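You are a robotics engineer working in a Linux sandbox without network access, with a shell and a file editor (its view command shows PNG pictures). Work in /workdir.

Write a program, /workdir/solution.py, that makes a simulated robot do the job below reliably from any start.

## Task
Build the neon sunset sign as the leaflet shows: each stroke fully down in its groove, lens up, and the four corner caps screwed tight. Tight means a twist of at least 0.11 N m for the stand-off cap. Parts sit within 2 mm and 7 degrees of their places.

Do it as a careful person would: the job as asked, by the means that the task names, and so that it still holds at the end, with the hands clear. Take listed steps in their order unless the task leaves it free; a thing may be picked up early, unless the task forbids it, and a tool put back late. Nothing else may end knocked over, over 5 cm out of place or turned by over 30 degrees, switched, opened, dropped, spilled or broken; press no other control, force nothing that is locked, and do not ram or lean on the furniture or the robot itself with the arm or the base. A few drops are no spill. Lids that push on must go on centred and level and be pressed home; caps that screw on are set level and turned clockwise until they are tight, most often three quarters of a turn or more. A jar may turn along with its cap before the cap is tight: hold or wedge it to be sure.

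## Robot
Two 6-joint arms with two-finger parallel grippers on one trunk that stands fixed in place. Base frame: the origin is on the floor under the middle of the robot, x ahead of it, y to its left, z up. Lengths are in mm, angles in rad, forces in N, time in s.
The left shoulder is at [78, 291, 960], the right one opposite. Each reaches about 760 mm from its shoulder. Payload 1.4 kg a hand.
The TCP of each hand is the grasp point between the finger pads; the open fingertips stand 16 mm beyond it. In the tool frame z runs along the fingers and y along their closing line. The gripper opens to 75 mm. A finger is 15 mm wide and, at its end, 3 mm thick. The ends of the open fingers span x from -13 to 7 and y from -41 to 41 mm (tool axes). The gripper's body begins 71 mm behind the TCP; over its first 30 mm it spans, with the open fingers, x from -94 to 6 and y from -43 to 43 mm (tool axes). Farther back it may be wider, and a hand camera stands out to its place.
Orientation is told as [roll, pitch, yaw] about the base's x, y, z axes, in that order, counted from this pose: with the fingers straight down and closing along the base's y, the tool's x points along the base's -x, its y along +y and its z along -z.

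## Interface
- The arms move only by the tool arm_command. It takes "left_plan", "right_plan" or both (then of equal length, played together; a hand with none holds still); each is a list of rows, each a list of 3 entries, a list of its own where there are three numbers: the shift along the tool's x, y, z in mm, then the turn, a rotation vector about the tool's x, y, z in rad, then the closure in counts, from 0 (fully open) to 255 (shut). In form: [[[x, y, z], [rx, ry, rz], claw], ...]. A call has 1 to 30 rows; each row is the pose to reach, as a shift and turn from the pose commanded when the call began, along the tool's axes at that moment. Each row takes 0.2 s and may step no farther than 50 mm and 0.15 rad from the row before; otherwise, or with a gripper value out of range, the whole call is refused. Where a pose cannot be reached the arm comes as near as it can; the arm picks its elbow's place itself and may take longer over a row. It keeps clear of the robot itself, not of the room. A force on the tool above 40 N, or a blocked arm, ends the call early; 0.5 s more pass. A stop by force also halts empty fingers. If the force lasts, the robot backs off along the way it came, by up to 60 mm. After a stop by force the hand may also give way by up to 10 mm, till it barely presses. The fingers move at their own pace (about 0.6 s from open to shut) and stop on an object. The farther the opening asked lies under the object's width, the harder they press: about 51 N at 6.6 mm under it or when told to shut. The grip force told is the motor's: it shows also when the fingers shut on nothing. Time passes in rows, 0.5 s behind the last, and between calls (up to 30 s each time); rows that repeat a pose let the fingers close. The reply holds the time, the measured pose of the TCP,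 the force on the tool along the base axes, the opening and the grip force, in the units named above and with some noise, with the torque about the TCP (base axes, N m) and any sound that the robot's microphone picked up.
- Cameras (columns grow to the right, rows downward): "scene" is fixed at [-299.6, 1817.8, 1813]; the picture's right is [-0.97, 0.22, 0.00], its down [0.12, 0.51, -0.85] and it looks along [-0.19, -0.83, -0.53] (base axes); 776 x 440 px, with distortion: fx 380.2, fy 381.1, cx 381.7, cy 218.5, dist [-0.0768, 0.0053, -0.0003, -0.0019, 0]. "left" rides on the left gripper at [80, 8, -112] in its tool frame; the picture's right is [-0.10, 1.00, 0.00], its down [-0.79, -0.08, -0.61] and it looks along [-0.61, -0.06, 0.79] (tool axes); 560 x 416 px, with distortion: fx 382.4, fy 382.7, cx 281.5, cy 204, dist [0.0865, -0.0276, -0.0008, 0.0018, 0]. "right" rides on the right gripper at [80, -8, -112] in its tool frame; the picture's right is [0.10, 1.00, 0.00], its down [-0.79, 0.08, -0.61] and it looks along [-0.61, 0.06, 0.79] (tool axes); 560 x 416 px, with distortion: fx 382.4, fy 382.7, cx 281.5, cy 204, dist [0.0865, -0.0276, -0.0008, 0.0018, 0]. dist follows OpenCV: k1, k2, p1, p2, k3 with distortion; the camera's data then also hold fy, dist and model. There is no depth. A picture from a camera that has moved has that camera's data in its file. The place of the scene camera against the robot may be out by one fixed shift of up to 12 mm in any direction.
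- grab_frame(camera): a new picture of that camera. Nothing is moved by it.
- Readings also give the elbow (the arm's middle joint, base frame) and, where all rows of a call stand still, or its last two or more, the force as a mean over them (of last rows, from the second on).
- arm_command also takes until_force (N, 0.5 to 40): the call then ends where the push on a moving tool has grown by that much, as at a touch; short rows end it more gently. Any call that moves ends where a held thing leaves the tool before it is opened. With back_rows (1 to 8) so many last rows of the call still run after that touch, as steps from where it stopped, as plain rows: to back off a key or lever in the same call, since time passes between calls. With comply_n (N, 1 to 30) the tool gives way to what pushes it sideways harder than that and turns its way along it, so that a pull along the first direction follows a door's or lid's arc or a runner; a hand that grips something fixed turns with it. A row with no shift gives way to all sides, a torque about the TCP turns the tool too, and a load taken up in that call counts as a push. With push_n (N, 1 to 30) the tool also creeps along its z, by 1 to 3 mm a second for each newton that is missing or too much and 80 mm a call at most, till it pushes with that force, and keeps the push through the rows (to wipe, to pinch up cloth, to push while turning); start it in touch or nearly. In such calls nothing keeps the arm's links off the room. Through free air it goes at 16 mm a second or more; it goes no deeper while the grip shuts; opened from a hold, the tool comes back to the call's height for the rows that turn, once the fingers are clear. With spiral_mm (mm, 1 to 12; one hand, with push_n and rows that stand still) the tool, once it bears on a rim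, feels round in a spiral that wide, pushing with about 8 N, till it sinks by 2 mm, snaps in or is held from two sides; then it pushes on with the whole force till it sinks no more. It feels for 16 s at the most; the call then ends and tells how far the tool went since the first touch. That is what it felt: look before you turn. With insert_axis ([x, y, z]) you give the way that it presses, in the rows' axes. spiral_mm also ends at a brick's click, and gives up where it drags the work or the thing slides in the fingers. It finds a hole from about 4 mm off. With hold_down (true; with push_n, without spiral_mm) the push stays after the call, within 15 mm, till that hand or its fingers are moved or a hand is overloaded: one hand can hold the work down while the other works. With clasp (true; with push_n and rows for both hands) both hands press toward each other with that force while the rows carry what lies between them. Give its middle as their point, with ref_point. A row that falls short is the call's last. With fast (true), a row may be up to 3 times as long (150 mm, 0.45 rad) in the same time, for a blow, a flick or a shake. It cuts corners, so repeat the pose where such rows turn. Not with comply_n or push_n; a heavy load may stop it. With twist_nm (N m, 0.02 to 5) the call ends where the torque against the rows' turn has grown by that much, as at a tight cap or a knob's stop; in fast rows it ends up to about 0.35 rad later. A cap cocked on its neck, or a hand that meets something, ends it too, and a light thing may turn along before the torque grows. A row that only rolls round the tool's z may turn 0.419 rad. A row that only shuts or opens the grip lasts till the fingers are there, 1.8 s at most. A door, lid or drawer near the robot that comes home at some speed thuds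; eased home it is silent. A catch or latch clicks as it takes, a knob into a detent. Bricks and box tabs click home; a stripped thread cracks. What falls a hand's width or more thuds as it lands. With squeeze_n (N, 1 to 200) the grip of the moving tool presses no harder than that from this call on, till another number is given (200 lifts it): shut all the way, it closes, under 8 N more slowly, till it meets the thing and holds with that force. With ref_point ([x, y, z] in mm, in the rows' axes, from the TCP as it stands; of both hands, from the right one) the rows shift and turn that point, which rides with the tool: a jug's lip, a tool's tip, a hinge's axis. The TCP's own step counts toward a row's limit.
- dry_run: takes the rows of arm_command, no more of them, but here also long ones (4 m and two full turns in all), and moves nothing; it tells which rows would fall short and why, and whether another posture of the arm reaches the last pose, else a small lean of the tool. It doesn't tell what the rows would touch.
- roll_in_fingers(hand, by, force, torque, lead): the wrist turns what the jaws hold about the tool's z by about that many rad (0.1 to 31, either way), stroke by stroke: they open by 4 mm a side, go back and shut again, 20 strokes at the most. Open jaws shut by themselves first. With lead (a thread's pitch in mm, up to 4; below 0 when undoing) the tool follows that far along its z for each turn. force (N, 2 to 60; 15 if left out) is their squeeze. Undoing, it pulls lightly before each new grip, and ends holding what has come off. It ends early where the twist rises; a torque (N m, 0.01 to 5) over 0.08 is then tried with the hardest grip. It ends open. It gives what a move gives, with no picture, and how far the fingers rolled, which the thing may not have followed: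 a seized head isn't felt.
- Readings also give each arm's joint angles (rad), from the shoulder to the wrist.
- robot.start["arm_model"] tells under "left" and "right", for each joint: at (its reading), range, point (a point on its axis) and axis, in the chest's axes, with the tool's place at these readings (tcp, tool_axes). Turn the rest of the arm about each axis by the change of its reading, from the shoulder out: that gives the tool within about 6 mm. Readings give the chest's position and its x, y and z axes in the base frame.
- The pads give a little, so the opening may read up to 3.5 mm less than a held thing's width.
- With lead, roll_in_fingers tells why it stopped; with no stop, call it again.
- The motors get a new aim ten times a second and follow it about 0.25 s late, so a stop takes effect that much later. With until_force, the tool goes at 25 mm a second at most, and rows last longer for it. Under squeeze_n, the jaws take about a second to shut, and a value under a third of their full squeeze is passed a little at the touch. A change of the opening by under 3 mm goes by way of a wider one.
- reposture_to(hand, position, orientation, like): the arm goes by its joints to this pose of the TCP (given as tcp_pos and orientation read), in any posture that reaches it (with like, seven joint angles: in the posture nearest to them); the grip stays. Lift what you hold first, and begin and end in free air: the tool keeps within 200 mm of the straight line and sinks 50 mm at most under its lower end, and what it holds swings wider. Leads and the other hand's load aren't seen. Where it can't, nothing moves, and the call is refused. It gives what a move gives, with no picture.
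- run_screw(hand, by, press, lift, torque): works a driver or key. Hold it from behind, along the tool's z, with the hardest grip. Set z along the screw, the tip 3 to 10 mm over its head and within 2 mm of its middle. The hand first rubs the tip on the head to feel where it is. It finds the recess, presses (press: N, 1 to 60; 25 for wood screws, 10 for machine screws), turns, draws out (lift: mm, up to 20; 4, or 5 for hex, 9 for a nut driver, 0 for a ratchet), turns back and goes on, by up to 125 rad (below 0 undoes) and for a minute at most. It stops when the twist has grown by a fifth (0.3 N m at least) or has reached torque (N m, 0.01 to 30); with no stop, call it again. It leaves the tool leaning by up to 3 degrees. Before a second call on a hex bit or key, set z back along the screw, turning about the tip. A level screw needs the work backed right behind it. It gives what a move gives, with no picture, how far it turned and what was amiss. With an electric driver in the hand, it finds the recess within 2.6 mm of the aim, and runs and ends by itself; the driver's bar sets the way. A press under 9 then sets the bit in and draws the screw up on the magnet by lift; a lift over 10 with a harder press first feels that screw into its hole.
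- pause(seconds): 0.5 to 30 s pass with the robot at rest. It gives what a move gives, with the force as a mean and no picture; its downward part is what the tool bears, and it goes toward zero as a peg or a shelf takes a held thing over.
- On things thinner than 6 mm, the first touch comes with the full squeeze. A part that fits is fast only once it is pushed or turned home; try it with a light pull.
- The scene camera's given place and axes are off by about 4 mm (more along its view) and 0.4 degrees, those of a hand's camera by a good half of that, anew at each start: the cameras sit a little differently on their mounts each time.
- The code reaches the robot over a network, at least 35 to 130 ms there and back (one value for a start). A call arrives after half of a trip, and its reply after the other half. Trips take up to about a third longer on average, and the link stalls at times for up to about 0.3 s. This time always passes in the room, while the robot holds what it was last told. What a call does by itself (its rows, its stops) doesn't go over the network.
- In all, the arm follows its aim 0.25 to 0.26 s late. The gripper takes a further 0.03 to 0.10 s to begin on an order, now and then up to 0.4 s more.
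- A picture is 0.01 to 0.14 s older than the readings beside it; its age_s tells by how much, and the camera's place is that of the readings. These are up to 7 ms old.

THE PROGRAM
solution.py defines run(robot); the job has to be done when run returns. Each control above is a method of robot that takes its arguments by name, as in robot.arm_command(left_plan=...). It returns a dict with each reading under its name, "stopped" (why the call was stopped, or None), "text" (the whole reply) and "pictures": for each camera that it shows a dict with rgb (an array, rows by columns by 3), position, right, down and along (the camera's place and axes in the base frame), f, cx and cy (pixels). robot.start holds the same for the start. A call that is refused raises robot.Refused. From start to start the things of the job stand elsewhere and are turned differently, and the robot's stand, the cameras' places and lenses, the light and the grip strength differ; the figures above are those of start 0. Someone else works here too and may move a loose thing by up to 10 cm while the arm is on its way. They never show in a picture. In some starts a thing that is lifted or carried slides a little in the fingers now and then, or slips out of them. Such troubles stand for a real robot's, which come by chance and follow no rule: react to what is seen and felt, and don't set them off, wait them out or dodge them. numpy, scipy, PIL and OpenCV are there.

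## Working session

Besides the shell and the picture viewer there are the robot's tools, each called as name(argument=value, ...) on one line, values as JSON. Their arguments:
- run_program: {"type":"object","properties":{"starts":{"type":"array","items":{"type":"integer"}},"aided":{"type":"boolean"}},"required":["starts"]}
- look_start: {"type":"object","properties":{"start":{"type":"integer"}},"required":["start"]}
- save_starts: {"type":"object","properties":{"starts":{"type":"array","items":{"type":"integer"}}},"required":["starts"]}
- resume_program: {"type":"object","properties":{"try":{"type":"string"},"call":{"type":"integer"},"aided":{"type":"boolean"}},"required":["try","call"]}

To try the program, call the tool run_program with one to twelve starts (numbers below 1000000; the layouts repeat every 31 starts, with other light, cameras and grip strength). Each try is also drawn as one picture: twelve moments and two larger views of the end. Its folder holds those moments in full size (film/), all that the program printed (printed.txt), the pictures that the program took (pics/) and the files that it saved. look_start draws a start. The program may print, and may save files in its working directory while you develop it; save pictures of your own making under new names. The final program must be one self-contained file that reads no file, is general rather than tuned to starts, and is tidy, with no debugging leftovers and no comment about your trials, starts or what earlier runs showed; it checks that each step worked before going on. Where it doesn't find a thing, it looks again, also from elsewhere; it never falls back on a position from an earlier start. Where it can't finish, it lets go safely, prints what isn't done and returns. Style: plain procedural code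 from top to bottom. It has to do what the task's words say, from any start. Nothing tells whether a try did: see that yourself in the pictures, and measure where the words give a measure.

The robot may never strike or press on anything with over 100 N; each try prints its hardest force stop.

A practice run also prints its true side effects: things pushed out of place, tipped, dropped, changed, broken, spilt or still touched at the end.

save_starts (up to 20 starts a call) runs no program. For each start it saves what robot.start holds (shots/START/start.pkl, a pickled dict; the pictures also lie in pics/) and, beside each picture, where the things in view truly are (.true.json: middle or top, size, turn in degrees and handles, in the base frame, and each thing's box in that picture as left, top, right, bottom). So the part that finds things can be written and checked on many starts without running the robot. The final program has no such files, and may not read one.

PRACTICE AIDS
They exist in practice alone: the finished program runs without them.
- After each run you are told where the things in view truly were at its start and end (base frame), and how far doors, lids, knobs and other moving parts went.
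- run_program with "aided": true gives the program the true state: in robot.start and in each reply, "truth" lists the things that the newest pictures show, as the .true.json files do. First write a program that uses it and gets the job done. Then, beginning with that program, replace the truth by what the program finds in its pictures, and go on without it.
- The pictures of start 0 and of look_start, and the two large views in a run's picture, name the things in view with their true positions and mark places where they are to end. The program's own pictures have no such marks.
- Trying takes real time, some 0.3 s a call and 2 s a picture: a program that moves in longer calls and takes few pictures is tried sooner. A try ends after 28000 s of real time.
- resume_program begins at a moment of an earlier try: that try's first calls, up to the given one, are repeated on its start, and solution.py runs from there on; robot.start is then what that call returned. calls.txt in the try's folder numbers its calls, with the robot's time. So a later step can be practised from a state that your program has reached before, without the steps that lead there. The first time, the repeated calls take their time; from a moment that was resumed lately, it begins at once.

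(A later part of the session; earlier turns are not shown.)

```bash
cd /workdir/dev; ls -la . src; cat mk.sh; wc -l src/*.py; cat src/p1_geom.py
```

```text
.:
total 252
drwxr-xr-x 3 agent agent  4096 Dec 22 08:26 .
drwxr-xr-x 7 agent agent  4096 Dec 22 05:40 ..
-rw-r--r-- 1 agent agent 12689 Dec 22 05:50 ba.pkl
-rw-r--r-- 1 agent agent  1711 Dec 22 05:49 ba.py
-rw-r--r-- 1 agent agent  5438 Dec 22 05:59 base0.py
-rw-r--r-- 1 agent agent  2901 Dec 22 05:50 board0.py
-rw-r--r-- 1 agent agent  1208 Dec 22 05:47 cam0.py
-rw-r--r-- 1 agent agent  1944 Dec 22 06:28 fake.py
-rw-r--r-- 1 agent agent  3810 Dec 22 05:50 fitb.py
-rw-r--r-- 1 agent agent  2422 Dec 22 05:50 kerr.py
-rw-r--r-- 1 agent agent  1188 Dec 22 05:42 kin0.py
-rw-r--r-- 1 agent agent  2525 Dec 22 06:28 ld.py
-rw-r--r-- 1 agent agent 65652 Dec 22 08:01 lib.py
-rwxr-xr-x 1 agent agent   178 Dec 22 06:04 mk.sh
-rw-r--r-- 1 agent agent 12107 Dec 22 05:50 poses0.pkl
-rw-r--r-- 1 agent agent  2675 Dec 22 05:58 reach.py
-rw-r--r-- 1 agent agent   739 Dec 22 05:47 sheet.py
drwxr-xr-x 2 agent agent  4096 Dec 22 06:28 src
-rw-r--r-- 1 agent agent   612 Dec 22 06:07 t1.py
-rw-r--r-- 1 agent agent  1498 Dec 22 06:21 t10.py
-rw-r--r-- 1 agent agent   808 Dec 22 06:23 t11.py
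-rw-r--r-- 1 agent agent   671 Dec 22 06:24 t12.py
-rw-r--r-- 1 agent agent   940 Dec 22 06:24 t13.py
-rw-r--r-- 1 agent agent  1207 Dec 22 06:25 t14.py
-rw-r--r-- 1 agent agent   526 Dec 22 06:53 t15.py
-rw-r--r-- 1 agent agent   721 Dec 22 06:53 t16.py
-rw-r--r-- 1 agent agent  1233 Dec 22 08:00 t17.py
-rw-r--r-- 1 agent agent   943 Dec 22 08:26 t18.py
-rw-r--r-- 1 agent agent  1485 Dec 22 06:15 t2.py
-rw-r--r-- 1 agent agent   554 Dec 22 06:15 t3.py
-rw-r--r-- 1 agent agent  1591 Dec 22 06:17 t4.py
-rw-r--r-- 1 agent agent   923 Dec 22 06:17 t5.py
-rw-r--r-- 1 agent agent   962 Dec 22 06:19 t6.py
-rw-r--r-- 1 agent agent   856 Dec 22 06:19 t7.py
-rw-r--r-- 1 agent agent  2895 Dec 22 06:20 t8.py
-rw-r--r-- 1 agent agent  1451 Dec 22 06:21 t9.py
-rw-r--r-- 1 agent agent   805 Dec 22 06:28 x_first.py
-rw-r--r-- 1 agent agent  6879 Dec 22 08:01 x_ins.py
-rw-r--r-- 1 agent agent  2109 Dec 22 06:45 x_servo.py
-rw-r--r-- 1 agent agent  2714 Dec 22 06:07 x_survey.py

src:
total 88
drwxr-xr-x 2 agent agent  4096 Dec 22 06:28 .
drwxr-xr-x 3 agent agent  4096 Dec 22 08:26 ..
-rw-r--r-- 1 agent agent  2117 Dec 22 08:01 dbg.py
-rw-r--r-- 1 agent agent 13686 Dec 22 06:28 p1_geom.py
-rw-r--r-- 1 agent agent 13032 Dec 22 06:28 p2_board.py
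-rw-r--r-- 1 agent agent 11402 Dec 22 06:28 p3_parts.py
-rw-r--r-- 1 agent agent  4839 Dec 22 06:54 p4_motion.py
-rw-r--r-- 1 agent agent 11800 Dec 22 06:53 p5_plan.py
-rw-r--r-- 1 agent agent  5226 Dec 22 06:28 p6_survey.py
-rw-r--r-- 1 agent agent  3550 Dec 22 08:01 p7_work.py
#!/bin/bash
# usage: mk.sh main.py  -> builds solution.py and dev/lib.py
cd /workdir/dev
cat src/p[1-7]_*.py src/dbg.py > lib.py
cat lib.py ${1:-src/p8_main.py} > ../solution.py
   30 src/dbg.py
  352 src/p1_geom.py
  255 src/p2_board.py
  222 src/p3_parts.py
  119 src/p4_motion.py
  246 src/p5_plan.py
  115 src/p6_survey.py
   74 src/p7_work.py
 1413 total
"""Builds the neon sunset sign: sixteen strokes into their grooves, then four screw caps.

The arms' readings are some degrees off, so the grooved board serves as a calibration
target.  Every grasp and every insertion is aimed with the hand's own camera and is
checked in a picture afterwards.  Lengths are in mm; poses are 4 x 4 matrices.
"""
import math

import cv2
import numpy as np
from scipy.ndimage import map_coordinates
from scipy.optimize import least_squares
from scipy.spatial.transform import Rotation

# ---------------------------------------------------------------- poses

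FINGERS_DOWN = np.diag([-1.0, 1.0, -1.0])


def pose(place=(0, 0, 0), turn=(0, 0, 0)):
    """The pose with this place and this rotation vector."""
    T = np.eye(4)
    T[:3, :3] = cv2.Rodrigues(np.array(turn, float))[0]
    T[:3, 3] = place
    return T


def flat_pose(x, y, z, yaw):
    return pose((x, y, z), (0, 0, yaw))


def inverse(T):
    out = np.eye(4)
    out[:3, :3] = T[:3, :3].T
    out[:3, 3] = -T[:3, 3] @ T[:3, :3]
    return out


def apply(T, points):
    return np.asarray(points, float) @ T[:3, :3].T + T[:3, 3]


def turn_of(T):
    return Rotation.from_matrix(T[:3, :3]).as_rotvec()


def yaw_of(T):
    return math.atan2(T[1, 0], T[0, 0])


def lean_of(T):
    """The angle in degrees between a pose's z axis and the upright."""
    return math.degrees(math.acos(np.clip(T[2, 2], -1, 1)))


def wrap(angle):
    return (angle + math.pi) % (2 * math.pi) - math.pi


def norm(vectors):
    return np.linalg.norm(vectors, axis=-1)


def unit(vectors):
    return vectors / (norm(vectors)[..., None] + 1e-9)


def shifted(T, shift):
    return pose(shift) @ T


def raised(T, height):
    return shifted(T, (0, 0, height))


def turned(T, turn, about):
    """The pose T turned by a rotation vector (base axes) about a point."""
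    return pose(about, turn) @ pose(-np.asarray(about, float)) @ T


def blend(A, B, share):
    step = inverse(A) @ B
    return A @ pose(step[:3, 3] * share, turn_of(step) * share)


def tool_pose(tip, yaw, tilt, side=0.0):
    """The TCP's pose with the fingertips at tip, leaning by tilt toward the heading yaw."""
    T = pose(tip, (0, 0, yaw)) @ pose(turn=(0, -tilt, 0)) @ pose(turn=(side, 0, 0))
    T[:3, :3] = T[:3, :3] @ FINGERS_DOWN
    return T @ pose(-TIP)


# ---------------------------------------------------------------- the kit

TABLE_Z = 740.0
BOARD_Z = 770.0
BOARD_HALF = np.array([170.0, 120.0])
GROOVE_DEPTH = 4.4
GROOVE_HALF_WIDTH = 4.5
STUDS = np.array([[-153.0, -103.0], [153.0, -103.0], [-153.0, 103.0], [153.0, 103.0]])
STUD_HEIGHT = 9.7
CAP_RADIUS, CAP_TOP_RADIUS, CAP_HEIGHT = 11.4, 9.5, 14.0
STROKE_HEIGHT = 15.0
PROFILE = np.array([[3.2, 0], [4, 1.3], [4, 11], [3.46, 13], [2, 14.46], [0, 15],
                    [-2, 14.46], [-3.46, 13], [-4, 11], [-4, 1.3], [-3.2, 0]])
SUNK_PROFILE = np.vstack([[[3.9, 3.7], [4, 3.9]], PROFILE[2:-2], [[-4, 3.9], [-3.9, 3.7]]])


def rounded(corners, radius):
    """A polyline with its corners rounded."""
    corners = np.array(corners, float)
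    line = [corners[0]]
    for a, b, c in zip(corners, corners[1:], corners[2:]):
        u, v = unit(a - b), unit(c - b)
        half = math.acos(u @ v) / 2
        middle = b + unit(u + v) * radius / math.sin(half)
        first = b + u * radius / math.tan(half) - middle
        sweep = (2 * half - math.pi) * np.sign(u[0] * v[1] - u[1] * v[0])
        angles = math.atan2(first[1], first[0]) + np.linspace(0, sweep, 9)
        line += list(middle + radius * np.c_[np.cos(angles), np.sin(angles)])
    return np.array(line + [corners[-1]])


def wave(half_length, swing):
    x = np.linspace(-1, 1, 41)
    return np.c_[half_length * x, swing * np.sin(math.pi * x)]


def arc(radius):
    angles = np.linspace(math.pi + 0.012, -0.012, 41)
    return radius * np.c_[np.cos(angles), np.sin(angles)]


# Each groove's middle line; its stroke is half a millimetre shorter at either end.
LINES = {
    'sun': arc(35.9),
    'ray': np.array([[-17.5, 0], [17.5, 0]]),
    'hull': rounded([[-13.3, 22.5], [0, 0], [64.05, 0], [81.2, 21.85]], 9.9),
    'mainsail': rounded([[0, 74.45], [0, 0], [53.95, 0], [21.75, 58.35]], 7.3),
    'jib': rounded([[40.25, 60.4], [0, 0], [38.45, 0]], 7.1),
    'long wave': wave(40.35, 4.85),
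    'short wave': wave(28.35, 3.4),
    'gull': rounded([[-21.45, 16.2], [0, 0], [21.45, 16.2]], 9.3),
}
LINE_MIDDLES = {kind: (line.min(0) + line.max(0)) / 2 for kind, line in LINES.items()}
REVERSIBLE = ('ray', 'long wave', 'short wave')

# The grooves in the leaflet's order: kind, x, y and degrees in the board's frame.
GROOVES = [
    ('sun', -65.9, -20.0, 0.1),
    ('ray', -134.45, 2.3, 162), ('ray', -108.25, 38.35, 126), ('ray', -65.9, 52.05, 90),
    ('ray', -23.6, 38.3, 54), ('ray', 2.55, 2.3, 18),
    ('hull', 59.25, -35.0, 0.4), ('mainsail', 96.05, 8.0, 0), ('jib', 36.05, 8.0, 0),
    ('long wave', -99.8, -63.95, -0.35), ('long wave', 0.15, -63.95, -0.35),
    ('long wave', 100.1, -63.95, -0.35),
    ('short wave', -49.95, -97.95, -0.45), ('short wave', 49.95, -97.95, -0.45),
    ('gull', -110.65, 79.2, 8.1), ('gull', 6.5, 77.2, -10.0),
]


def line_length(kind):
    return norm(np.diff(LINES[kind], axis=0)).sum()


def along_line(kind, distances):
    """Points and tangents at these distances along a stroke, about the stroke's middle."""
    line = LINES[kind] - LINE_MIDDLES[kind]
    run = np.r_[0, np.cumsum(norm(np.diff(line, axis=0)))]

    def at(d):
        return np.c_[np.interp(d, run, line[:, 0]), np.interp(d, run, line[:, 1])]

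    return at(distances), unit(at(distances + 1.0) - at(distances - 1.0))


def seat_of(groove):
    """The pose, in the board's frame, of a stroke that is fully down in this groove."""
    kind, x, y, degrees = GROOVES[groove]
    return flat_pose(x, y, -GROOVE_DEPTH, math.radians(degrees)) @ pose((*LINE_MIDDLES[kind], 0))


def stroke_mesh(kind, profile=PROFILE):
    """Rings of surface points along a stroke; the stroke's foot is at z = 0."""
    length = line_length(kind)
    points, tangents = along_line(kind, np.linspace(0.5, length - 0.5, int(length / 2.5)))
    across = tangents[:, ::-1] * [-1, 1]
    flat = points[:, None] + across[:, None] * profile[None, :, :1]
    return np.dstack([flat, np.broadcast_to(profile[:, 1], flat.shape[:2])])


def board_edges():
    """Points, outward normals and groove numbers (-1: the rim) of the board's edges."""
    points, normals, owners = [], [], []
    for groove, (kind, *_) in enumerate(GROOVES):
        length, seat = line_length(kind), seat_of(groove)
        middle, tangents = along_line(kind, np.linspace(2, length - 2, int(length / 3)))
        across = tangents[:, ::-1] * [-1, 1]
        ends, outward = along_line(kind, np.array([0, length]))
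        outward = outward * [[-1], [1]]
        beside = 1.3 * outward[:, ::-1] * [-1, 1]
        local = np.vstack([middle + GROOVE_HALF_WIDTH * across, middle - GROOVE_HALF_WIDTH * across,
                           ends + beside, ends - beside])
        points.append(local @ seat[:2, :2].T + seat[:2, 3])
        normals.append(np.vstack([across, -across, outward, outward]) @ seat[:2, :2].T)
        owners += [groove] * len(local)
    run = np.linspace(-0.97, 0.97, 40)[:, None]
    for normal in np.array([[1.0, 0], [-1, 0], [0, 1], [0, -1]]):
        points.append((normal + run * normal[::-1]) * BOARD_HALF)
        normals.append(np.tile(normal, (len(run), 1)))
        owners += [-1] * len(run)
    return np.vstack(points), np.vstack(normals), np.array(owners)


def cap_mesh():
    angles = np.linspace(0, 2 * math.pi, 16, endpoint=False)
    return np.array([np.c_[CAP_RADIUS * np.cos(angles), CAP_RADIUS * np.sin(angles), np.full(16, z)]
                     for z in (0, CAP_HEIGHT - 1)])


MESHES = {**{kind: stroke_mesh(kind) for kind in LINES}, 'cap': cap_mesh()}
EDGE_POINTS, EDGE_NORMALS, EDGE_OWNERS = board_edges()

# ---------------------------------------------------------------- the arms

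HANDS = ('left', 'right')
SIDE = {'left': 1, 'right': -1}
OTHER = {'left': 'right', 'right': 'left'}
SHOULDER = {hand: np.array([60.0, 300.0 * SIDE[hand], 960.0]) for hand in HANDS}
UPPER_ARM, FOREARM, FOREARM_BEND = 264.0, math.hypot(245, 60), math.atan2(60, 245)
SHOULDER_REACH, WRIST_DROP = 20.0, 74.0
WRIST_IN_TOOL = np.array([-44.0, 0.0, -166.3])
JOINT_LOW = np.array([-2.58, -1.535, 0.035, -1.535, 0.035, -2.059])
JOINT_HIGH = np.array([3.01, 2.059, 3.054, 1.535, 3.106, 2.059])
TIP = np.array([0.0, 0.0, 16.0])
FULL_OPENING = 75.0


def camera_mount(hand):
    T = pose((79.6, 7.8 * SIDE[hand], -112.2))
    ahead = unit(np.array([-0.6092, -0.0597 * SIDE[hand], 0.7907]))
    right = np.array([-0.0975 * SIDE[hand], 0.9952, 0.0])
    right = unit(right - ahead * (ahead @ right))
    T[:3, :3] = np.c_[right, np.cross(ahead, right), ahead]
    return T


MOUNT = {hand: camera_mount(hand) for hand in HANDS}


def forward(hand, joints):
    """The TCP's pose(s) at these joint angles."""
    q, s = np.asarray(joints, float), SIDE[hand]
    heading, elbow = -s * q[..., 0], q[..., 1] + q[..., 2] - FOREARM_BEND
    pitch = q[..., 1] + q[..., 2] + q[..., 3] - math.pi
    out = (SHOULDER_REACH + UPPER_ARM * np.sin(q[..., 1]) + FOREARM * np.sin(elbow)
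           - WRIST_DROP * np.sin(pitch))
    up = UPPER_ARM * np.cos(q[..., 1]) + FOREARM * np.cos(elbow) - WRIST_DROP * np.cos(pitch)
    wrist = np.stack([pitch, s * (q[..., 4] - math.pi / 2), s * q[..., 5]], -1)
    axes = (Rotation.from_rotvec(heading[..., None] * [0, 0, 1])
            * Rotation.from_euler('YXZ', wrist)).as_matrix() @ FINGERS_DOWN
    T = np.zeros(q.shape[:-1] + (4, 4))
    T[..., :3, :3], T[..., 3, 3] = axes, 1
    T[..., :3, 3] = (SHOULDER[hand] + np.stack([out * np.cos(heading), out * np.sin(heading), up], -1)
                     - axes @ WRIST_IN_TOOL)
    return T


def backward(hand, T):
    """The joint angles for the TCP's pose(s); out of reach, the elbow comes out straight."""
    s, axes = SIDE[hand], T[..., :3, :3] @ FINGERS_DOWN
    wrist = T[..., :3, 3] + T[..., :3, :3] @ WRIST_IN_TOOL - SHOULDER[hand]
    heading = np.arctan2(wrist[..., 1], wrist[..., 0])
    cos, sin = np.cos(heading)[..., None], np.sin(heading)[..., None]
    ahead = cos * axes[..., 0, :] + sin * axes[..., 1, :]
    beside = cos * axes[..., 1, :] - sin * axes[..., 0, :]
    pitch = np.arctan2(ahead[..., 2], axes[..., 2, 2])
    out = np.hypot(wrist[..., 0], wrist[..., 1]) - SHOULDER_REACH + WRIST_DROP * np.sin(pitch)
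    up = wrist[..., 2] + WRIST_DROP * np.cos(pitch)
    span = np.hypot(out, up)
    at_shoulder = (UPPER_ARM ** 2 + span ** 2 - FOREARM ** 2) / (2 * UPPER_ARM * span)
    at_elbow = (UPPER_ARM ** 2 + FOREARM ** 2 - span ** 2) / (2 * UPPER_ARM * FOREARM)
    shoulder = math.pi / 2 - np.arctan2(up, out) - np.arccos(np.clip(at_shoulder, -1, 1))
    elbow = math.pi + FOREARM_BEND - np.arccos(np.clip(at_elbow, -1, 1))
    return np.stack([-s * heading, shoulder, elbow, pitch - shoulder - elbow + math.pi,
                     math.pi / 2 - s * np.arcsin(np.clip(beside[..., 2], -1, 1)),
                     s * np.arctan2(beside[..., 0], beside[..., 1])], -1)


# ---------------------------------------------------------------- what is known

# An arm's errors: six joint offsets, its base's shift, its camera's shift and turn, the sag of
# three joints and its base's lean.
ERROR_SPREAD = np.r_[np.radians([2, 2, 2, 4, 4, 6]), [2, 2, 2], [2.5, 2.5, 2.5],
                     np.radians([0.3, 0.3, 0.3]), np.radians([0.15, 0.3, 0.2, 0.4])]
USUAL_SAG = np.radians([0.22, 0.35, 0.25])
USUAL_LEAN = math.radians(-0.75)
WRIST_PLAY = math.radians(0.1)

ARM = {}
WORLD = {}


def joint_errors(errors, joints):
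    """How far the joints truly stand from their readings."""
    q = np.asarray(joints, float)
    upper, fore = np.sin(q[..., 1]), np.sin(q[..., 1] + q[..., 2] - FOREARM_BEND)
    wrist = np.sin(q[..., 1] + q[..., 2] + q[..., 3]) + 0.12 * np.cos(q[..., 5])
    sideways = np.cos(q[..., 4]) - 0.25 * np.sin(q[..., 5])
    off = np.zeros(q.shape) + errors[:6]
    off[..., 1:4] += (errors[15:18] + USUAL_SAG) * np.stack(
        [1.3 * upper + fore + 0.3 * wrist - 1.7, 1.7 * fore + 0.6 * wrist - 1.6, 1.6 * wrist], -1)
    off[..., 3] += WRIST_PLAY * np.tanh(wrist / 0.07)
    off[..., 4] += WRIST_PLAY * np.tanh(sideways / 0.08)
    return off


def base_error(hand, errors):
    return turned(pose(errors[6:9]), (0, errors[18] + USUAL_LEAN, 0), SHOULDER[hand])


def true_pose(hand, joints, errors=None):
    """Where the TCP truly is at these joint readings."""
    errors = ARM[hand]['errors'] if errors is None else errors
    return base_error(hand, errors) @ forward(hand, joints + joint_errors(errors, joints))


def true_joints(hand, T):
    return backward(hand, inverse(base_error(hand, ARM[hand]['errors'])) @ T)


def readings_of(hand, joints):
    errors = ARM[hand]['errors']
    return joints - joint_errors(errors, joints - joint_errors(errors, joints - errors[:6]))


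def readings_for(hand, T):
    """The joint readings at which the TCP truly has the pose(s) T."""
    return readings_of(hand, true_joints(hand, T))


def true_mount(hand, errors=None):
    errors = ARM[hand]['errors'] if errors is None else errors
    return shifted(MOUNT[hand], errors[9:12]) @ pose(turn=errors[12:15])


def ease(hand, T):
    """The room, in rad, that the joints have at the pose(s) T; below 0 it is out of reach."""
    joints = true_joints(hand, T)
    read = readings_of(hand, joints)
    room = np.minimum(read - JOINT_LOW, JOINT_HIGH - read).min(-1)
    elbow = np.minimum(read[..., 2], joints[..., 2])
    return np.minimum(np.minimum(room - 0.05, (elbow - 0.42) / 2), (2.75 - elbow) / 2)
```

```bash
cd /workdir/dev; cat src/p2_board.py src/p3_parts.py
```

```text
# ---------------------------------------------------------------- pictures

def make_view(hand, picture, joints, width):
    """A hand camera's picture with its lens and with the camera's pose by the calibration."""
    rgb = np.ascontiguousarray(picture['rgb'])
    view = {
        'hand': hand, 'joints': joints, 'width': width, 'rgb': rgb,
        'smooth': cv2.GaussianBlur(rgb.astype(np.float32), (0, 0), 0.6),
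        'lens': np.array([[picture['f'], 0, picture['cx']],
                          [0, picture.get('fy', picture['f']), picture['cy']], [0, 0, 1]]),
        'dist': np.array(picture.get('dist', np.zeros(5)), float),
        'camera': true_pose(hand, joints) @ true_mount(hand),
    }
    view['free'] = free_of_hand(view)
    return view


def to_pixels(view, points):
    """The pixels of points that are given in the camera's frame."""
    depth = np.maximum(points[..., 2], 1e-3)
    x, y = points[..., 0] / depth, points[..., 1] / depth
    k1, k2, p1, p2, k3 = view['dist']
    r2 = np.minimum(x * x + y * y, 2.0)
    radial = 1 + r2 * (k1 + r2 * (k2 + r2 * k3))
    x, y = np.clip(x, -5, 5), np.clip(y, -5, 5)
    lens = view['lens']
    return np.stack([lens[0, 0] * (x * radial + 2 * p1 * x * y + p2 * (r2 + 2 * x * x)) + lens[0, 2],
                     lens[1, 1] * (y * radial + p1 * (r2 + 2 * y * y) + 2 * p2 * x * y) + lens[1, 2]], -1)


def project(view, points, camera=None):
    return to_pixels(view, apply(inverse(view['camera'] if camera is None else camera), points))


def on_level(view, pixels, height):
    """Where the lines of sight through these pixels meet the level at this height."""
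    flat = cv2.undistortPoints(np.asarray(pixels, float).reshape(-1, 1, 2), view['lens'], view['dist'])
    sight = np.c_[flat[:, 0], np.ones(len(flat))] @ view['camera'][:3, :3].T
    eye = view['camera'][:3, 3]
    return eye + sight * ((height - eye[2]) / np.minimum(sight[:, 2], -1e-3))[:, None]


def at_pixels(mask, pixels):
    """A mask's values at these pixels; False outside of the picture."""
    x, y = np.rint(pixels[..., 0]).astype(int), np.rint(pixels[..., 1]).astype(int)
    inside = (x >= 0) & (y >= 0) & (x < mask.shape[1]) & (y < mask.shape[0])
    return inside & (mask[np.clip(y, 0, mask.shape[0] - 1), np.clip(x, 0, mask.shape[1] - 1)] > 0)


def sample(image, pixels):
    """A picture's values at a two-dimensional array of pixels."""
    pixels = pixels.astype(np.float32)
    return cv2.remap(image, pixels[..., 0], pixels[..., 1], cv2.INTER_LINEAR, borderMode=cv2.BORDER_REPLICATE)


def fill_hull(mask, pixels):
    cv2.fillConvexPoly(mask, cv2.convexHull(np.int32(np.rint(pixels * 16))), 1, shift=4)


# A finger's cross-sections from its tip back: z, front x, back x, thickness.
FINGER = np.array([[16, 5.7, -5, 3.0], [-3, 5.7, -19, 5.5], [-18, 5.7, -30, 10.5], [-45, 6, -55, 21.0],
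                   [-62, 6, -80, 25.0], [-72, 6, -94, 25.0]])
BODY_ROW = 320


def finger_points(width, side):
    return np.array([[[x, side * (0.507 * width + y), z] for x in (front, back) for y in (0, thick)]
                     for z, front, back, thick in FINGER])


def free_of_hand(view):
    """The pixels that the hand itself doesn't hide."""
    hidden = np.zeros(view['rgb'].shape[:2], np.uint8)
    for side in (1, -1):
        pixels = project(view, finger_points(view['width'], side), true_mount(view['hand']))
        for near, far in zip(pixels, pixels[1:]):
            fill_hull(hidden, np.vstack([near, far]))
    hidden[BODY_ROW:] = 1
    margin = 7 if len(ARM[view['hand']]['sights']) >= 5 else 21
    free = 1 - cv2.dilate(hidden, np.ones((margin, margin), np.uint8))
    free[:2], free[:, :2], free[:, -2:] = 0, 0, 0
    return free


def peaks(strength, offsets, reach):
    """For each row of edge strengths the offset of the best edge, and that edge's strength."""
    best = np.argmax(strength * np.exp(-0.5 * (offsets / reach) ** 2), 1)
    inner = (best > 0) & (best < len(offsets) - 1)
    best, rows = np.clip(best, 1, len(offsets) - 2), np.arange(len(best))
    before, top, after = strength[rows, best - 1], strength[rows, best], strength[rows, best + 1]
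    fine = np.clip(0.5 * (before - after) / np.minimum(before - 2 * top + after, -1e-6), -1, 1)
    return offsets[best] + fine * (offsets[1] - offsets[0]), top * inner


def robust_step(jacobian, misses, scale, stiffness=0.0, pull=0.0):
    """A least-squares step that disregards outliers, and the information behind it."""
    step = np.zeros(jacobian.shape[1])
    for _ in range(5):
        weights = 1 / (1 + ((misses + jacobian @ step) / scale) ** 2)
        information = jacobian.T @ (weights[:, None] * jacobian)
        step = -np.linalg.solve(information + stiffness + 1e-6 * np.eye(len(step)),
                                jacobian.T @ (weights * misses) + pull)
    return step, information


def edge_jacobian(view, relative, points, normals):
    """How pixels move along their normals as the points' frame shifts and turns in itself."""
    base = to_pixels(view, apply(relative, points))
    steps = np.diag([0.1] * 3 + [0.001] * 3)
    moved = [to_pixels(view, apply(relative @ pose(s[:3], s[3:]), points)) for s in steps]
    return np.stack([((m - base) * normals).sum(1) / s.sum() for m, s in zip(moved, steps)], 1)


# ---------------------------------------------------------------- the board

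def measure_board(view, relative, reach, free):
    """Board edges in the picture: their points, pixel normals and how far off they lie."""
    eye = inverse(relative)[:3, 3]
    slope = ((eye[:2] - EDGE_POINTS) * EDGE_NORMALS).sum(1) / eye[2]
    groove = EDGE_OWNERS >= 0
    # Of a groove's bright floor the near rim and the far wall's foot are seen.
    points = np.c_[EDGE_POINTS, np.where(groove & (slope < 0), -GROOVE_DEPTH, 0.0)]
    seen = np.where(groove, np.abs(slope) * GROOVE_DEPTH < 2 * GROOVE_HALF_WIDTH - 2.5, slope < 0)
    seen &= ~np.isin(EDGE_OWNERS, list(WORLD['filled'])) & (apply(relative, points)[:, 2] > 30)
    pixels = to_pixels(view, apply(relative, points))
    seen &= at_pixels(free, pixels)
    if seen.sum() < 5:
        return None
    points, pixels, outward = points[seen], pixels[seen], np.c_[EDGE_NORMALS[seen], np.zeros(seen.sum())]
    tangents = to_pixels(view, apply(relative, points + np.cross(outward, [0, 0, 0.5]))) - pixels
    normals = unit(tangents[:, ::-1] * [1, -1])
    normals *= np.sign(((to_pixels(view, apply(relative, points + 0.5 * outward)) - pixels) * normals).sum(1))[:, None]
    offsets = np.arange(-reach - 1, reach + 1.01, 0.5)
    profile = sample(view['smooth'], pixels[:, None] + normals[:, None] * offsets[:, None]).mean(2)
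    fall = (profile[:, :-2] - profile[:, 2:]) * np.where(groove[seen], 1, -1)[:, None]
    off, strength = peaks(fall, offsets[1:-1], reach)
    found = strength > 5
    return points[found], normals[found], off[found], seen.sum()


ANYWHERE = np.diag([0.002] * 3 + [100.0] * 3)


def fit_board(view, relative, reaches=(8, 5, 3, 2, 2), free=None, stiffness=None):
    """Refines the board's pose in the camera's frame by its edges and its strokes; None if unseen."""
    free = view['free'] if free is None else free
    bare, moved = free.copy(), np.zeros(6)
    for groove in WORLD['filled']:
        bare[silhouette(view, GROOVES[groove][0], view['camera'] @ relative @ seat_of(groove), 3) > 0] = 0
    for reach in reaches:
        found = [measure_board(view, relative, reach, bare)]
        for groove in WORLD['filled']:
            seat = seat_of(groove)
            edges = measure_thing(view, GROOVES[groove][0], relative @ seat, reach, free, sunk=True)
            found.append(edges and (apply(seat, edges[0][::2]), edges[1][::2], edges[2][::2], edges[3] / 2))
        found = [edges for edges in found if edges]
        if sum(len(edges[0]) for edges in found) < 20:
            return None
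        points, normals, off = (np.concatenate([edges[k] for edges in found]) for k in range(3))
        jacobian = edge_jacobian(view, relative, points, normals)
        step, information = robust_step(jacobian, -off, max(reach / 5, 0.6), ANYWHERE if stiffness is None else stiffness,
                                        0 if stiffness is None else stiffness @ moved)
        relative, moved = relative @ pose(step[:3], step[3:]), moved + step
    hits = int((np.abs(jacobian @ step - off) < 0.8).sum())
    return {'relative': relative, 'information': information, 'hits': hits,
            'share': hits / sum(edges[3] for edges in found)}


def groove_template(yaw):
    image = np.zeros((140, 140), np.float32)
    for groove, (kind, *_) in enumerate(GROOVES):
        if groove not in WORLD['filled']:
            line = apply(pose(turn=(0, 0, yaw)) @ seat_of(groove), MESHES[kind][:, 5])[:, :2]
            cv2.polylines(image, [np.int32((line + 210) / 3 * 8)], False, 1, 2, shift=3)
    image = cv2.GaussianBlur(image, (0, 0), 1.2)
    return image - cv2.GaussianBlur(image, (0, 0), 4)


def search_board(view, middle, span, yaws):
    """Looks for the grooves' pattern within span of a place, at these yaws."""
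    run = np.arange(-span - 210, span + 210, 3.0)
    x, y = np.meshgrid(middle[0] + run, middle[1] + run)
    pixels = project(view, np.dstack([x, y, np.full_like(x, BOARD_Z)]))
    above = sample(view['smooth'], pixels).min(2)
    ground = cv2.morphologyEx(above, cv2.MORPH_OPEN, np.ones((6, 6), np.uint8))
    ridges = np.clip((above - ground) / (ground + 10), 0, 0.8) * at_pixels(view['free'], pixels)
    guesses = []
    for yaw in yaws:
        _, score, _, (col, row) = cv2.minMaxLoc(
            cv2.matchTemplate(ridges.astype(np.float32), groove_template(yaw), cv2.TM_CCORR))
        guesses.append((score, x[0, col] + 210, y[row, 0] + 210, yaw))
    fits = [fit_board(view, inverse(view['camera']) @ flat_pose(x, y, BOARD_Z, yaw), (12, 10, 8, 6, 4, 3, 2, 2))
            for _, x, y, yaw in sorted(guesses, reverse=True)[:6]]
    return max(filter(sound_fit, fits), key=lambda fit: fit['hits'], default=None)


def sound_fit(fit):
    return fit is not None and fit['hits'] >= 60 and fit['share'] > 0.5


# ---------------------------------------------------------------- calibration

def record_board(view, fit):
    """Keeps a sight of the board for the calibration."""
    middle = apply(inverse(fit['relative']) @ inverse(MOUNT[view['hand']]), TIP)
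    carry = np.eye(6)
    carry[:3, 3:] = -np.cross(np.eye(3), middle)
    spread = (carry @ np.linalg.inv(fit['information'] / 0.5 ** 2 + 1e-6 * np.eye(6)) @ carry.T
              + np.diag([0.6 ** 2] * 3 + [0.002 ** 2] * 3))
    ARM[view['hand']]['sights'].append({'joints': view['joints'], 'relative': fit['relative'] @ pose(middle),
                                        'middle': middle, 'whiten': np.linalg.inv(np.linalg.cholesky(spread))})


def stacked(records):
    return {key: np.array([record[key] for record in records]) for key in records[0]} if records else None


def softened(misses, scale):
    return (misses / (1 + (misses ** 2).sum(1, keepdims=True) / scale) ** 0.25).ravel()


def calibrate(marks=()):
    """Fits both arms' errors and the board's place to the sights of the board and of loose things."""
    count = len(ERROR_SPREAD)
    sights = {hand: stacked(ARM[hand]['sights']) for hand in HANDS}
    marks = {hand: stacked([mark for mark in marks if mark['hand'] == hand]) for hand in HANDS}

    def misses(x):
        from_board = inverse(flat_pose(x[-3], x[-2], BOARD_Z, x[-1] / 200))
        out, places, things = [x[:-3]], [], []
        for hand, errors in zip(HANDS, x[:-3].reshape(2, count) * ERROR_SPREAD):
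            mount = true_mount(hand, errors)
            if sights[hand]:
                gap = from_board @ true_pose(hand, sights[hand]['joints'], errors) @ mount @ sights[hand]['relative']
                miss = np.c_[gap[:, :3, 3] - sights[hand]['middle'], Rotation.from_matrix(gap[:, :3, :3]).as_rotvec()]
                out.append(softened(np.einsum('nij,nj->ni', sights[hand]['whiten'], miss), 40))
            if marks[hand]:
                cameras = true_pose(hand, marks[hand]['joints'], errors) @ mount
                eyes, lines = cameras[:, :3, 3], np.einsum('nij,nj->ni', cameras[:, :3, :3], marks[hand]['line'])
                places += list(eyes + lines * ((marks[hand]['height'] - eyes[:, 2]) / lines[:, 2])[:, None])
                things += list(marks[hand]['thing'])
        if places:
            same = np.equal.outer(things, things)
            out.append(softened((places - same @ places / same.sum(1)[:, None])[:, :2] / 1.2, 6))
        return np.concatenate(out)

    board = WORLD['board']
    start = np.r_[ARM['left']['errors'] / ERROR_SPREAD, ARM['right']['errors'] / ERROR_SPREAD,
                  board[:2, 3], 200 * yaw_of(board)]
    x = least_squares(misses, start, max_nfev=8).x
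    for hand, errors in zip(HANDS, x[:-3].reshape(2, count) * ERROR_SPREAD):
        ARM[hand]['errors'] = errors
    WORLD['board'] = flat_pose(x[-3], x[-2], BOARD_Z, x[-1] / 200)
    WORLD['misses'] = misses(x)  #DBG

# ---------------------------------------------------------------- colours

COLOUR_OF = {'sun': 'orange', 'ray': 'yellow', 'hull': 'red', 'mainsail': 'white', 'jib': 'pink',
             'long wave': 'blue', 'short wave': 'green', 'gull': 'white', 'cap': 'white'}

# Each colour's log ratios of red to green and of green to blue, less those of the table's wood.
HUES = [('wood', 0, 0), ('wood', 0.05, 0.1), ('yellow', 0.02, 0.65), ('yellow', 0.07, 1.3),
        ('orange', 0.45, 0.45), ('orange', 0.62, 0.85), ('red', 0.85, -0.2), ('red', 1.1, -0.08),
        ('pink', 0.45, -0.58), ('pink', 0.62, -0.58), ('blue', -0.62, -0.74), ('blue', -0.82, -0.82),
        ('green', -0.85, 0.06), ('green', -1.08, 0.18), ('white', -0.16, -0.26),
        ('other', -0.27, -0.62), ('other', -1.3, -0.4)]
COLOURS = sorted({name for name, *_ in HUES})


def hue_table():
    a, b = np.meshgrid(np.arange(-100, 101) / 50, np.arange(-100, 101) / 50, indexing='ij')
    nearest = np.argmin([np.hypot(a - hue_a, b - hue_b) for _, hue_a, hue_b in HUES], 0)
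    return np.array([COLOURS.index(name) for name, *_ in HUES], np.uint8)[nearest]


HUE_TABLE = hue_table()


def log_ratios(image):
    logs = np.log(image + 2)
    return logs[..., 0] - logs[..., 1], logs[..., 1] - logs[..., 2]


def learn_wood(hand, rgb):
    """Takes the table's colour, as this hand's camera shows it, from a picture with enough of it."""
    image = cv2.blur(rgb.astype(np.float32), (3, 3))
    a, b = log_ratios(image)
    wood = (image[..., 1] > 70) & (a > 0.05) & (a < 0.35) & (b > 0.2) & (b < 0.55)
    if wood.mean() > 0.2:
        ARM[hand]['wood'] = np.median(image[wood], 0)


def colour_mask(view, colour):
    if 'colours' not in view:
        wood = ARM[view['hand']]['wood']
        a, b = (np.clip(np.rint((ratio - own) * 50), -100, 100).astype(int) + 100
                for ratio, own in zip(log_ratios(view['smooth']), log_ratios(wood)))
        bright = view['smooth'].max(2) > 0.3 * wood.max()
        view['colours'] = np.where(bright, HUE_TABLE[a, b], COLOURS.index('other'))
    return np.uint8(view['colours'] == COLOURS.index(colour))


# ---------------------------------------------------------------- outlines

def stroke_creases(mesh):
    """Points on a stroke's mesh edges, their directions, and the normals of the faces beside them."""
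    around = np.roll(mesh, -1, 1) - mesh
    along = np.diff(mesh, axis=0)
    faces = unit(np.cross(around[:-1], along))
    creases = [np.dstack([mesh[:-1] + along / 2, unit(along), faces, np.roll(faces, 1, 1)]).reshape(-1, 12)]
    for end, outward in ((0, -unit(along[0].mean(0))), (-1, unit(along[-1].mean(0)))):
        for corner, edge, face in zip(mesh[end], around[end], faces[end]):
            count = max(1, round(norm(edge) / 1.6))
            creases += [np.r_[corner + edge * (k + 0.5) / count, unit(edge), face, outward] for k in range(count)]
    return np.vstack(creases).reshape(-1, 4, 3)


def cap_creases():
    """The rim of a cap's bright top, in the form of a stroke's creases."""
    angles = np.linspace(0, 2 * math.pi, 40, endpoint=False)
    out = np.c_[np.cos(angles), np.sin(angles), np.zeros(40)]
    up = np.tile([0, 0, 1.0], (40, 1))
    return np.stack([CAP_TOP_RADIUS * out + CAP_HEIGHT * up, np.cross(up, out),
                     up + 0.01 * out, 0.01 * out - up], 1)


CREASES = {kind: stroke_creases(mesh) for kind, mesh in MESHES.items() if kind != 'cap'}
CREASES['cap'] = cap_creases()
SUNK_CREASES = {kind: stroke_creases(stroke_mesh(kind, SUNK_PROFILE)) for kind in LINES}


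def silhouette(view, kind, T, margin=0):
    """The pixels that a thing covers at the pose T."""
    mask = np.zeros(view['free'].shape, np.uint8)
    points = apply(inverse(view['camera']) @ T, MESHES[kind])
    pixels = to_pixels(view, points)
    if points[..., 2].min() > 20 and at_pixels(view['free'], pixels).any():
        for near, far in zip(pixels, pixels[1:]):
            fill_hull(mask, np.vstack([near, far]))
    return cv2.dilate(mask, np.ones((2 * margin + 1,) * 2, np.uint8)) if margin else mask


def measure_thing(view, kind, relative, reach, free, sunk=False):
    """A thing's outline in the picture: its points, pixel normals and how far off they lie."""
    points, directions, one, other = (SUNK_CREASES if sunk else CREASES)[kind].transpose(1, 0, 2)
    sight = inverse(relative)[:3, 3] - points
    pixels = to_pixels(view, apply(relative, points))
    seen = (((one * sight).sum(1) > 0) != ((other * sight).sum(1) > 0)) & at_pixels(free, pixels)
    if seen.sum() < 8:
        return None
    points, pixels, outward = points[seen], pixels[seen], unit(one + other)[seen]
    tangents = to_pixels(view, apply(relative, points + 0.5 * directions[seen])) - pixels
    normals = unit(tangents[:, ::-1] * [1, -1])
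    normals *= np.sign(((to_pixels(view, apply(relative, points + 0.5 * outward)) - pixels) * normals).sum(1))[:, None]
    offsets = np.arange(-reach - 3, reach + 3.01, 0.5)
    places = pixels[:, None] + normals[:, None] * offsets[:, None]
    profile = sample(view['smooth'], places)
    own = sample(colour_mask(view, COLOUR_OF[kind]).astype(np.float32), places)
    change, inside = profile[:, 5:-3] - profile[:, 3:-5], unit(profile[:, :-8])
    # A change of shade counts for less than a change of hue.
    shade = (change * inside).sum(2) * (0.2 if COLOUR_OF[kind] == 'white' else 0.9) ** 0.5
    strength = np.sqrt(np.maximum((change ** 2).sum(2) - shade ** 2, 0))
    if kind == 'cap':
        bluish = profile[..., 2] - 0.4 * profile[..., 0]
        strength = np.maximum(bluish[:, 3:-5] - bluish[:, 5:-3], 0) * (0.1 + own[:, :-8])
    else:
        strength *= cv2.blur(np.clip(own[:, :-8] - own[:, 8:], 0, 1), (3, 1))
    off, strength = peaks(strength, offsets[4:-4], reach)
    found = (strength > 3) & at_pixels(free, pixels + normals * off[:, None])
    return points[found], normals[found], off[found], seen.sum()


def stiffness_about(T, frame, spread):
    """How firmly the pose T is believed in, from its spread along and about another frame's axes."""
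    relative = inverse(frame) @ T
    carry = np.zeros((6, 6))
    carry[:3, :3] = carry[3:, 3:] = relative[:3, :3]
    carry[:3, 3:] = np.cross(np.eye(3), relative[:3, 3]) @ relative[:3, :3]
    return carry.T @ np.diag(1 / np.square(spread)) @ carry


LYING_FLAT = np.diag(1 / np.square([30, 30, 0.05, 0.002, 0.002, 1.0]))


def fit_thing(view, kind, T, stiffness=LYING_FLAT, reaches=(6, 4, 3, 2), free=None, sunk=False):
    """Refines a thing's pose by its outline; None where it isn't seen."""
    free = view['free'] if free is None else free
    relative, moved = inverse(view['camera']) @ T, np.zeros(6)
    for reach in reaches:
        edges = measure_thing(view, kind, relative, reach, free, sunk)
        if edges is None or len(edges[0]) < 8:
            return None
        points, normals, off, tried = edges
        jacobian = edge_jacobian(view, relative, points, normals)
        step, information = robust_step(jacobian, -off, reach / 3, stiffness, stiffness @ moved)
        relative, moved = relative @ pose(step[:3], step[3:]), moved + step
    hits = int((np.abs(jacobian @ step - off) < 1.0).sum())
    return {'kind': kind, 'pose': view['camera'] @ relative, 'hits': hits, 'share': hits / tried,
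            'information': information}


def overlap(view, kind, T, free=None):
    """How well a thing's silhouette and the patch of its colour agree, and how much of it is in sight."""
    free = view['free'] if free is None else free
    if kind == 'cap':
        whole = np.zeros(free.shape, np.uint8)
        fill_hull(whole, project(view, apply(T, CREASES['cap'][:, 0])))
    else:
        whole = silhouette(view, kind, T)
    own = colour_mask(view, COLOUR_OF[kind]) & free
    near = own & cv2.dilate(whole, np.ones((13, 13), np.uint8))
    return ((whole & own).sum() / max(((whole & free) | near).sum(), 1), (whole & free).sum() / max(whole.sum(), 1))


# ---------------------------------------------------------------- finding loose things

CELL = 1.5


def flat_guesses(view, kind, middle, level):
    """The likeliest upright poses of a stroke whose colour shows round this place."""
    run = np.arange(-66, 67) * CELL
    x, y = np.meshgrid(middle[0] + run, middle[1] + run)
    pixels = project(view, np.dstack([x, y, np.full_like(x, level + 8)]))
    votes = at_pixels(view['free'], pixels) * (2.0 * at_pixels(colour_mask(view, COLOUR_OF[kind]), pixels) - 1)
    eye = view['camera'][:3, 3]
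    parallax = (middle[:2] - eye[:2]) / (eye[2] - level - 8)
    half = min(52, int((norm(MESHES[kind][..., :2]).max() + 8 * norm(parallax)) / CELL) + 3)
    guesses = []
    for yaw in np.radians(np.arange(0, 180 if kind in REVERSIBLE else 360, 8)):
        line = apply(pose(turn=(0, 0, yaw)), MESHES[kind][:, 5])[:, :2]
        template = np.zeros((2 * half + 1,) * 2, np.float32)
        cv2.polylines(template, [np.int32(((line + parallax * z) / CELL + half) * 8) for z in (-6, -2, 1, 4)],
                      False, 1, 4, shift=3)
        _, score, _, (col, row) = cv2.minMaxLoc(cv2.matchTemplate(np.float32(votes), template, cv2.TM_CCORR))
        guesses.append((score / template.sum(), score, x[0, col + half], y[row + half, 0], yaw))
    guesses.sort(key=lambda guess: -guess[1])
    best = guesses[:1] + [guess for guess in guesses if abs(wrap(guess[4] - guesses[0][4])) > 0.3][:1]
    return [flat_pose(x, y, level, yaw) for share, _, x, y, yaw in best if share > 0.2]


def patches(view, colour, level):
    """The middles and lengths, on a level, of the patches of a colour that are of a part's size."""
    mask = cv2.morphologyEx(colour_mask(view, colour) & view['free'], cv2.MORPH_OPEN, np.ones((3, 3), np.uint8))
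    count, labels, stats, _ = cv2.connectedComponentsWithStats(mask)
    found = []
    for label in np.nonzero(stats[1:, cv2.CC_STAT_AREA] >= 30)[0] + 1:
        points = on_level(view, np.argwhere(labels == label)[::3, ::-1], level + 8)
        middle, length = points.mean(0), np.ptp(points, axis=0).max()
        sight = middle - view['camera'][:3, 3]
        if 8 < length < 150 and norm(sight) < 600 and norm(sight[:2]) < -1.7 * sight[2]:
            found.append((middle, length))
    return found


def find_things(view, kinds, level=TABLE_Z, where=lambda place: True):
    """The things of these kinds that stand upright on a level in this view."""
    found = []
    for colour in sorted({COLOUR_OF[kind] for kind in kinds}):
        for middle, length in patches(view, colour, level):
            fits = []
            for kind in kinds:
                if COLOUR_OF[kind] != colour or not where(middle) or kind == 'cap' and length > 40:
                    continue
                if kind == 'cap':
                    guesses = [flat_pose(*on_level(view, project(view, middle), level + CAP_HEIGHT)[0, :2], level, 0)]
                else:
                    guesses = flat_guesses(view, kind, middle, level)
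                fits += filter(None, [fit_thing(view, kind, guess) for guess in guesses])
            for fit in fits:
                fit['match'], fit['sight'] = overlap(view, fit['kind'], fit['pose'])
                fit['score'] = fit['match'] * fit['share'] * fit['sight'] ** 0.3
            best = max(fits, key=lambda fit: fit['score'], default=None)
            if best and best['score'] > 0.25:
                found.append(best)
    return found
```

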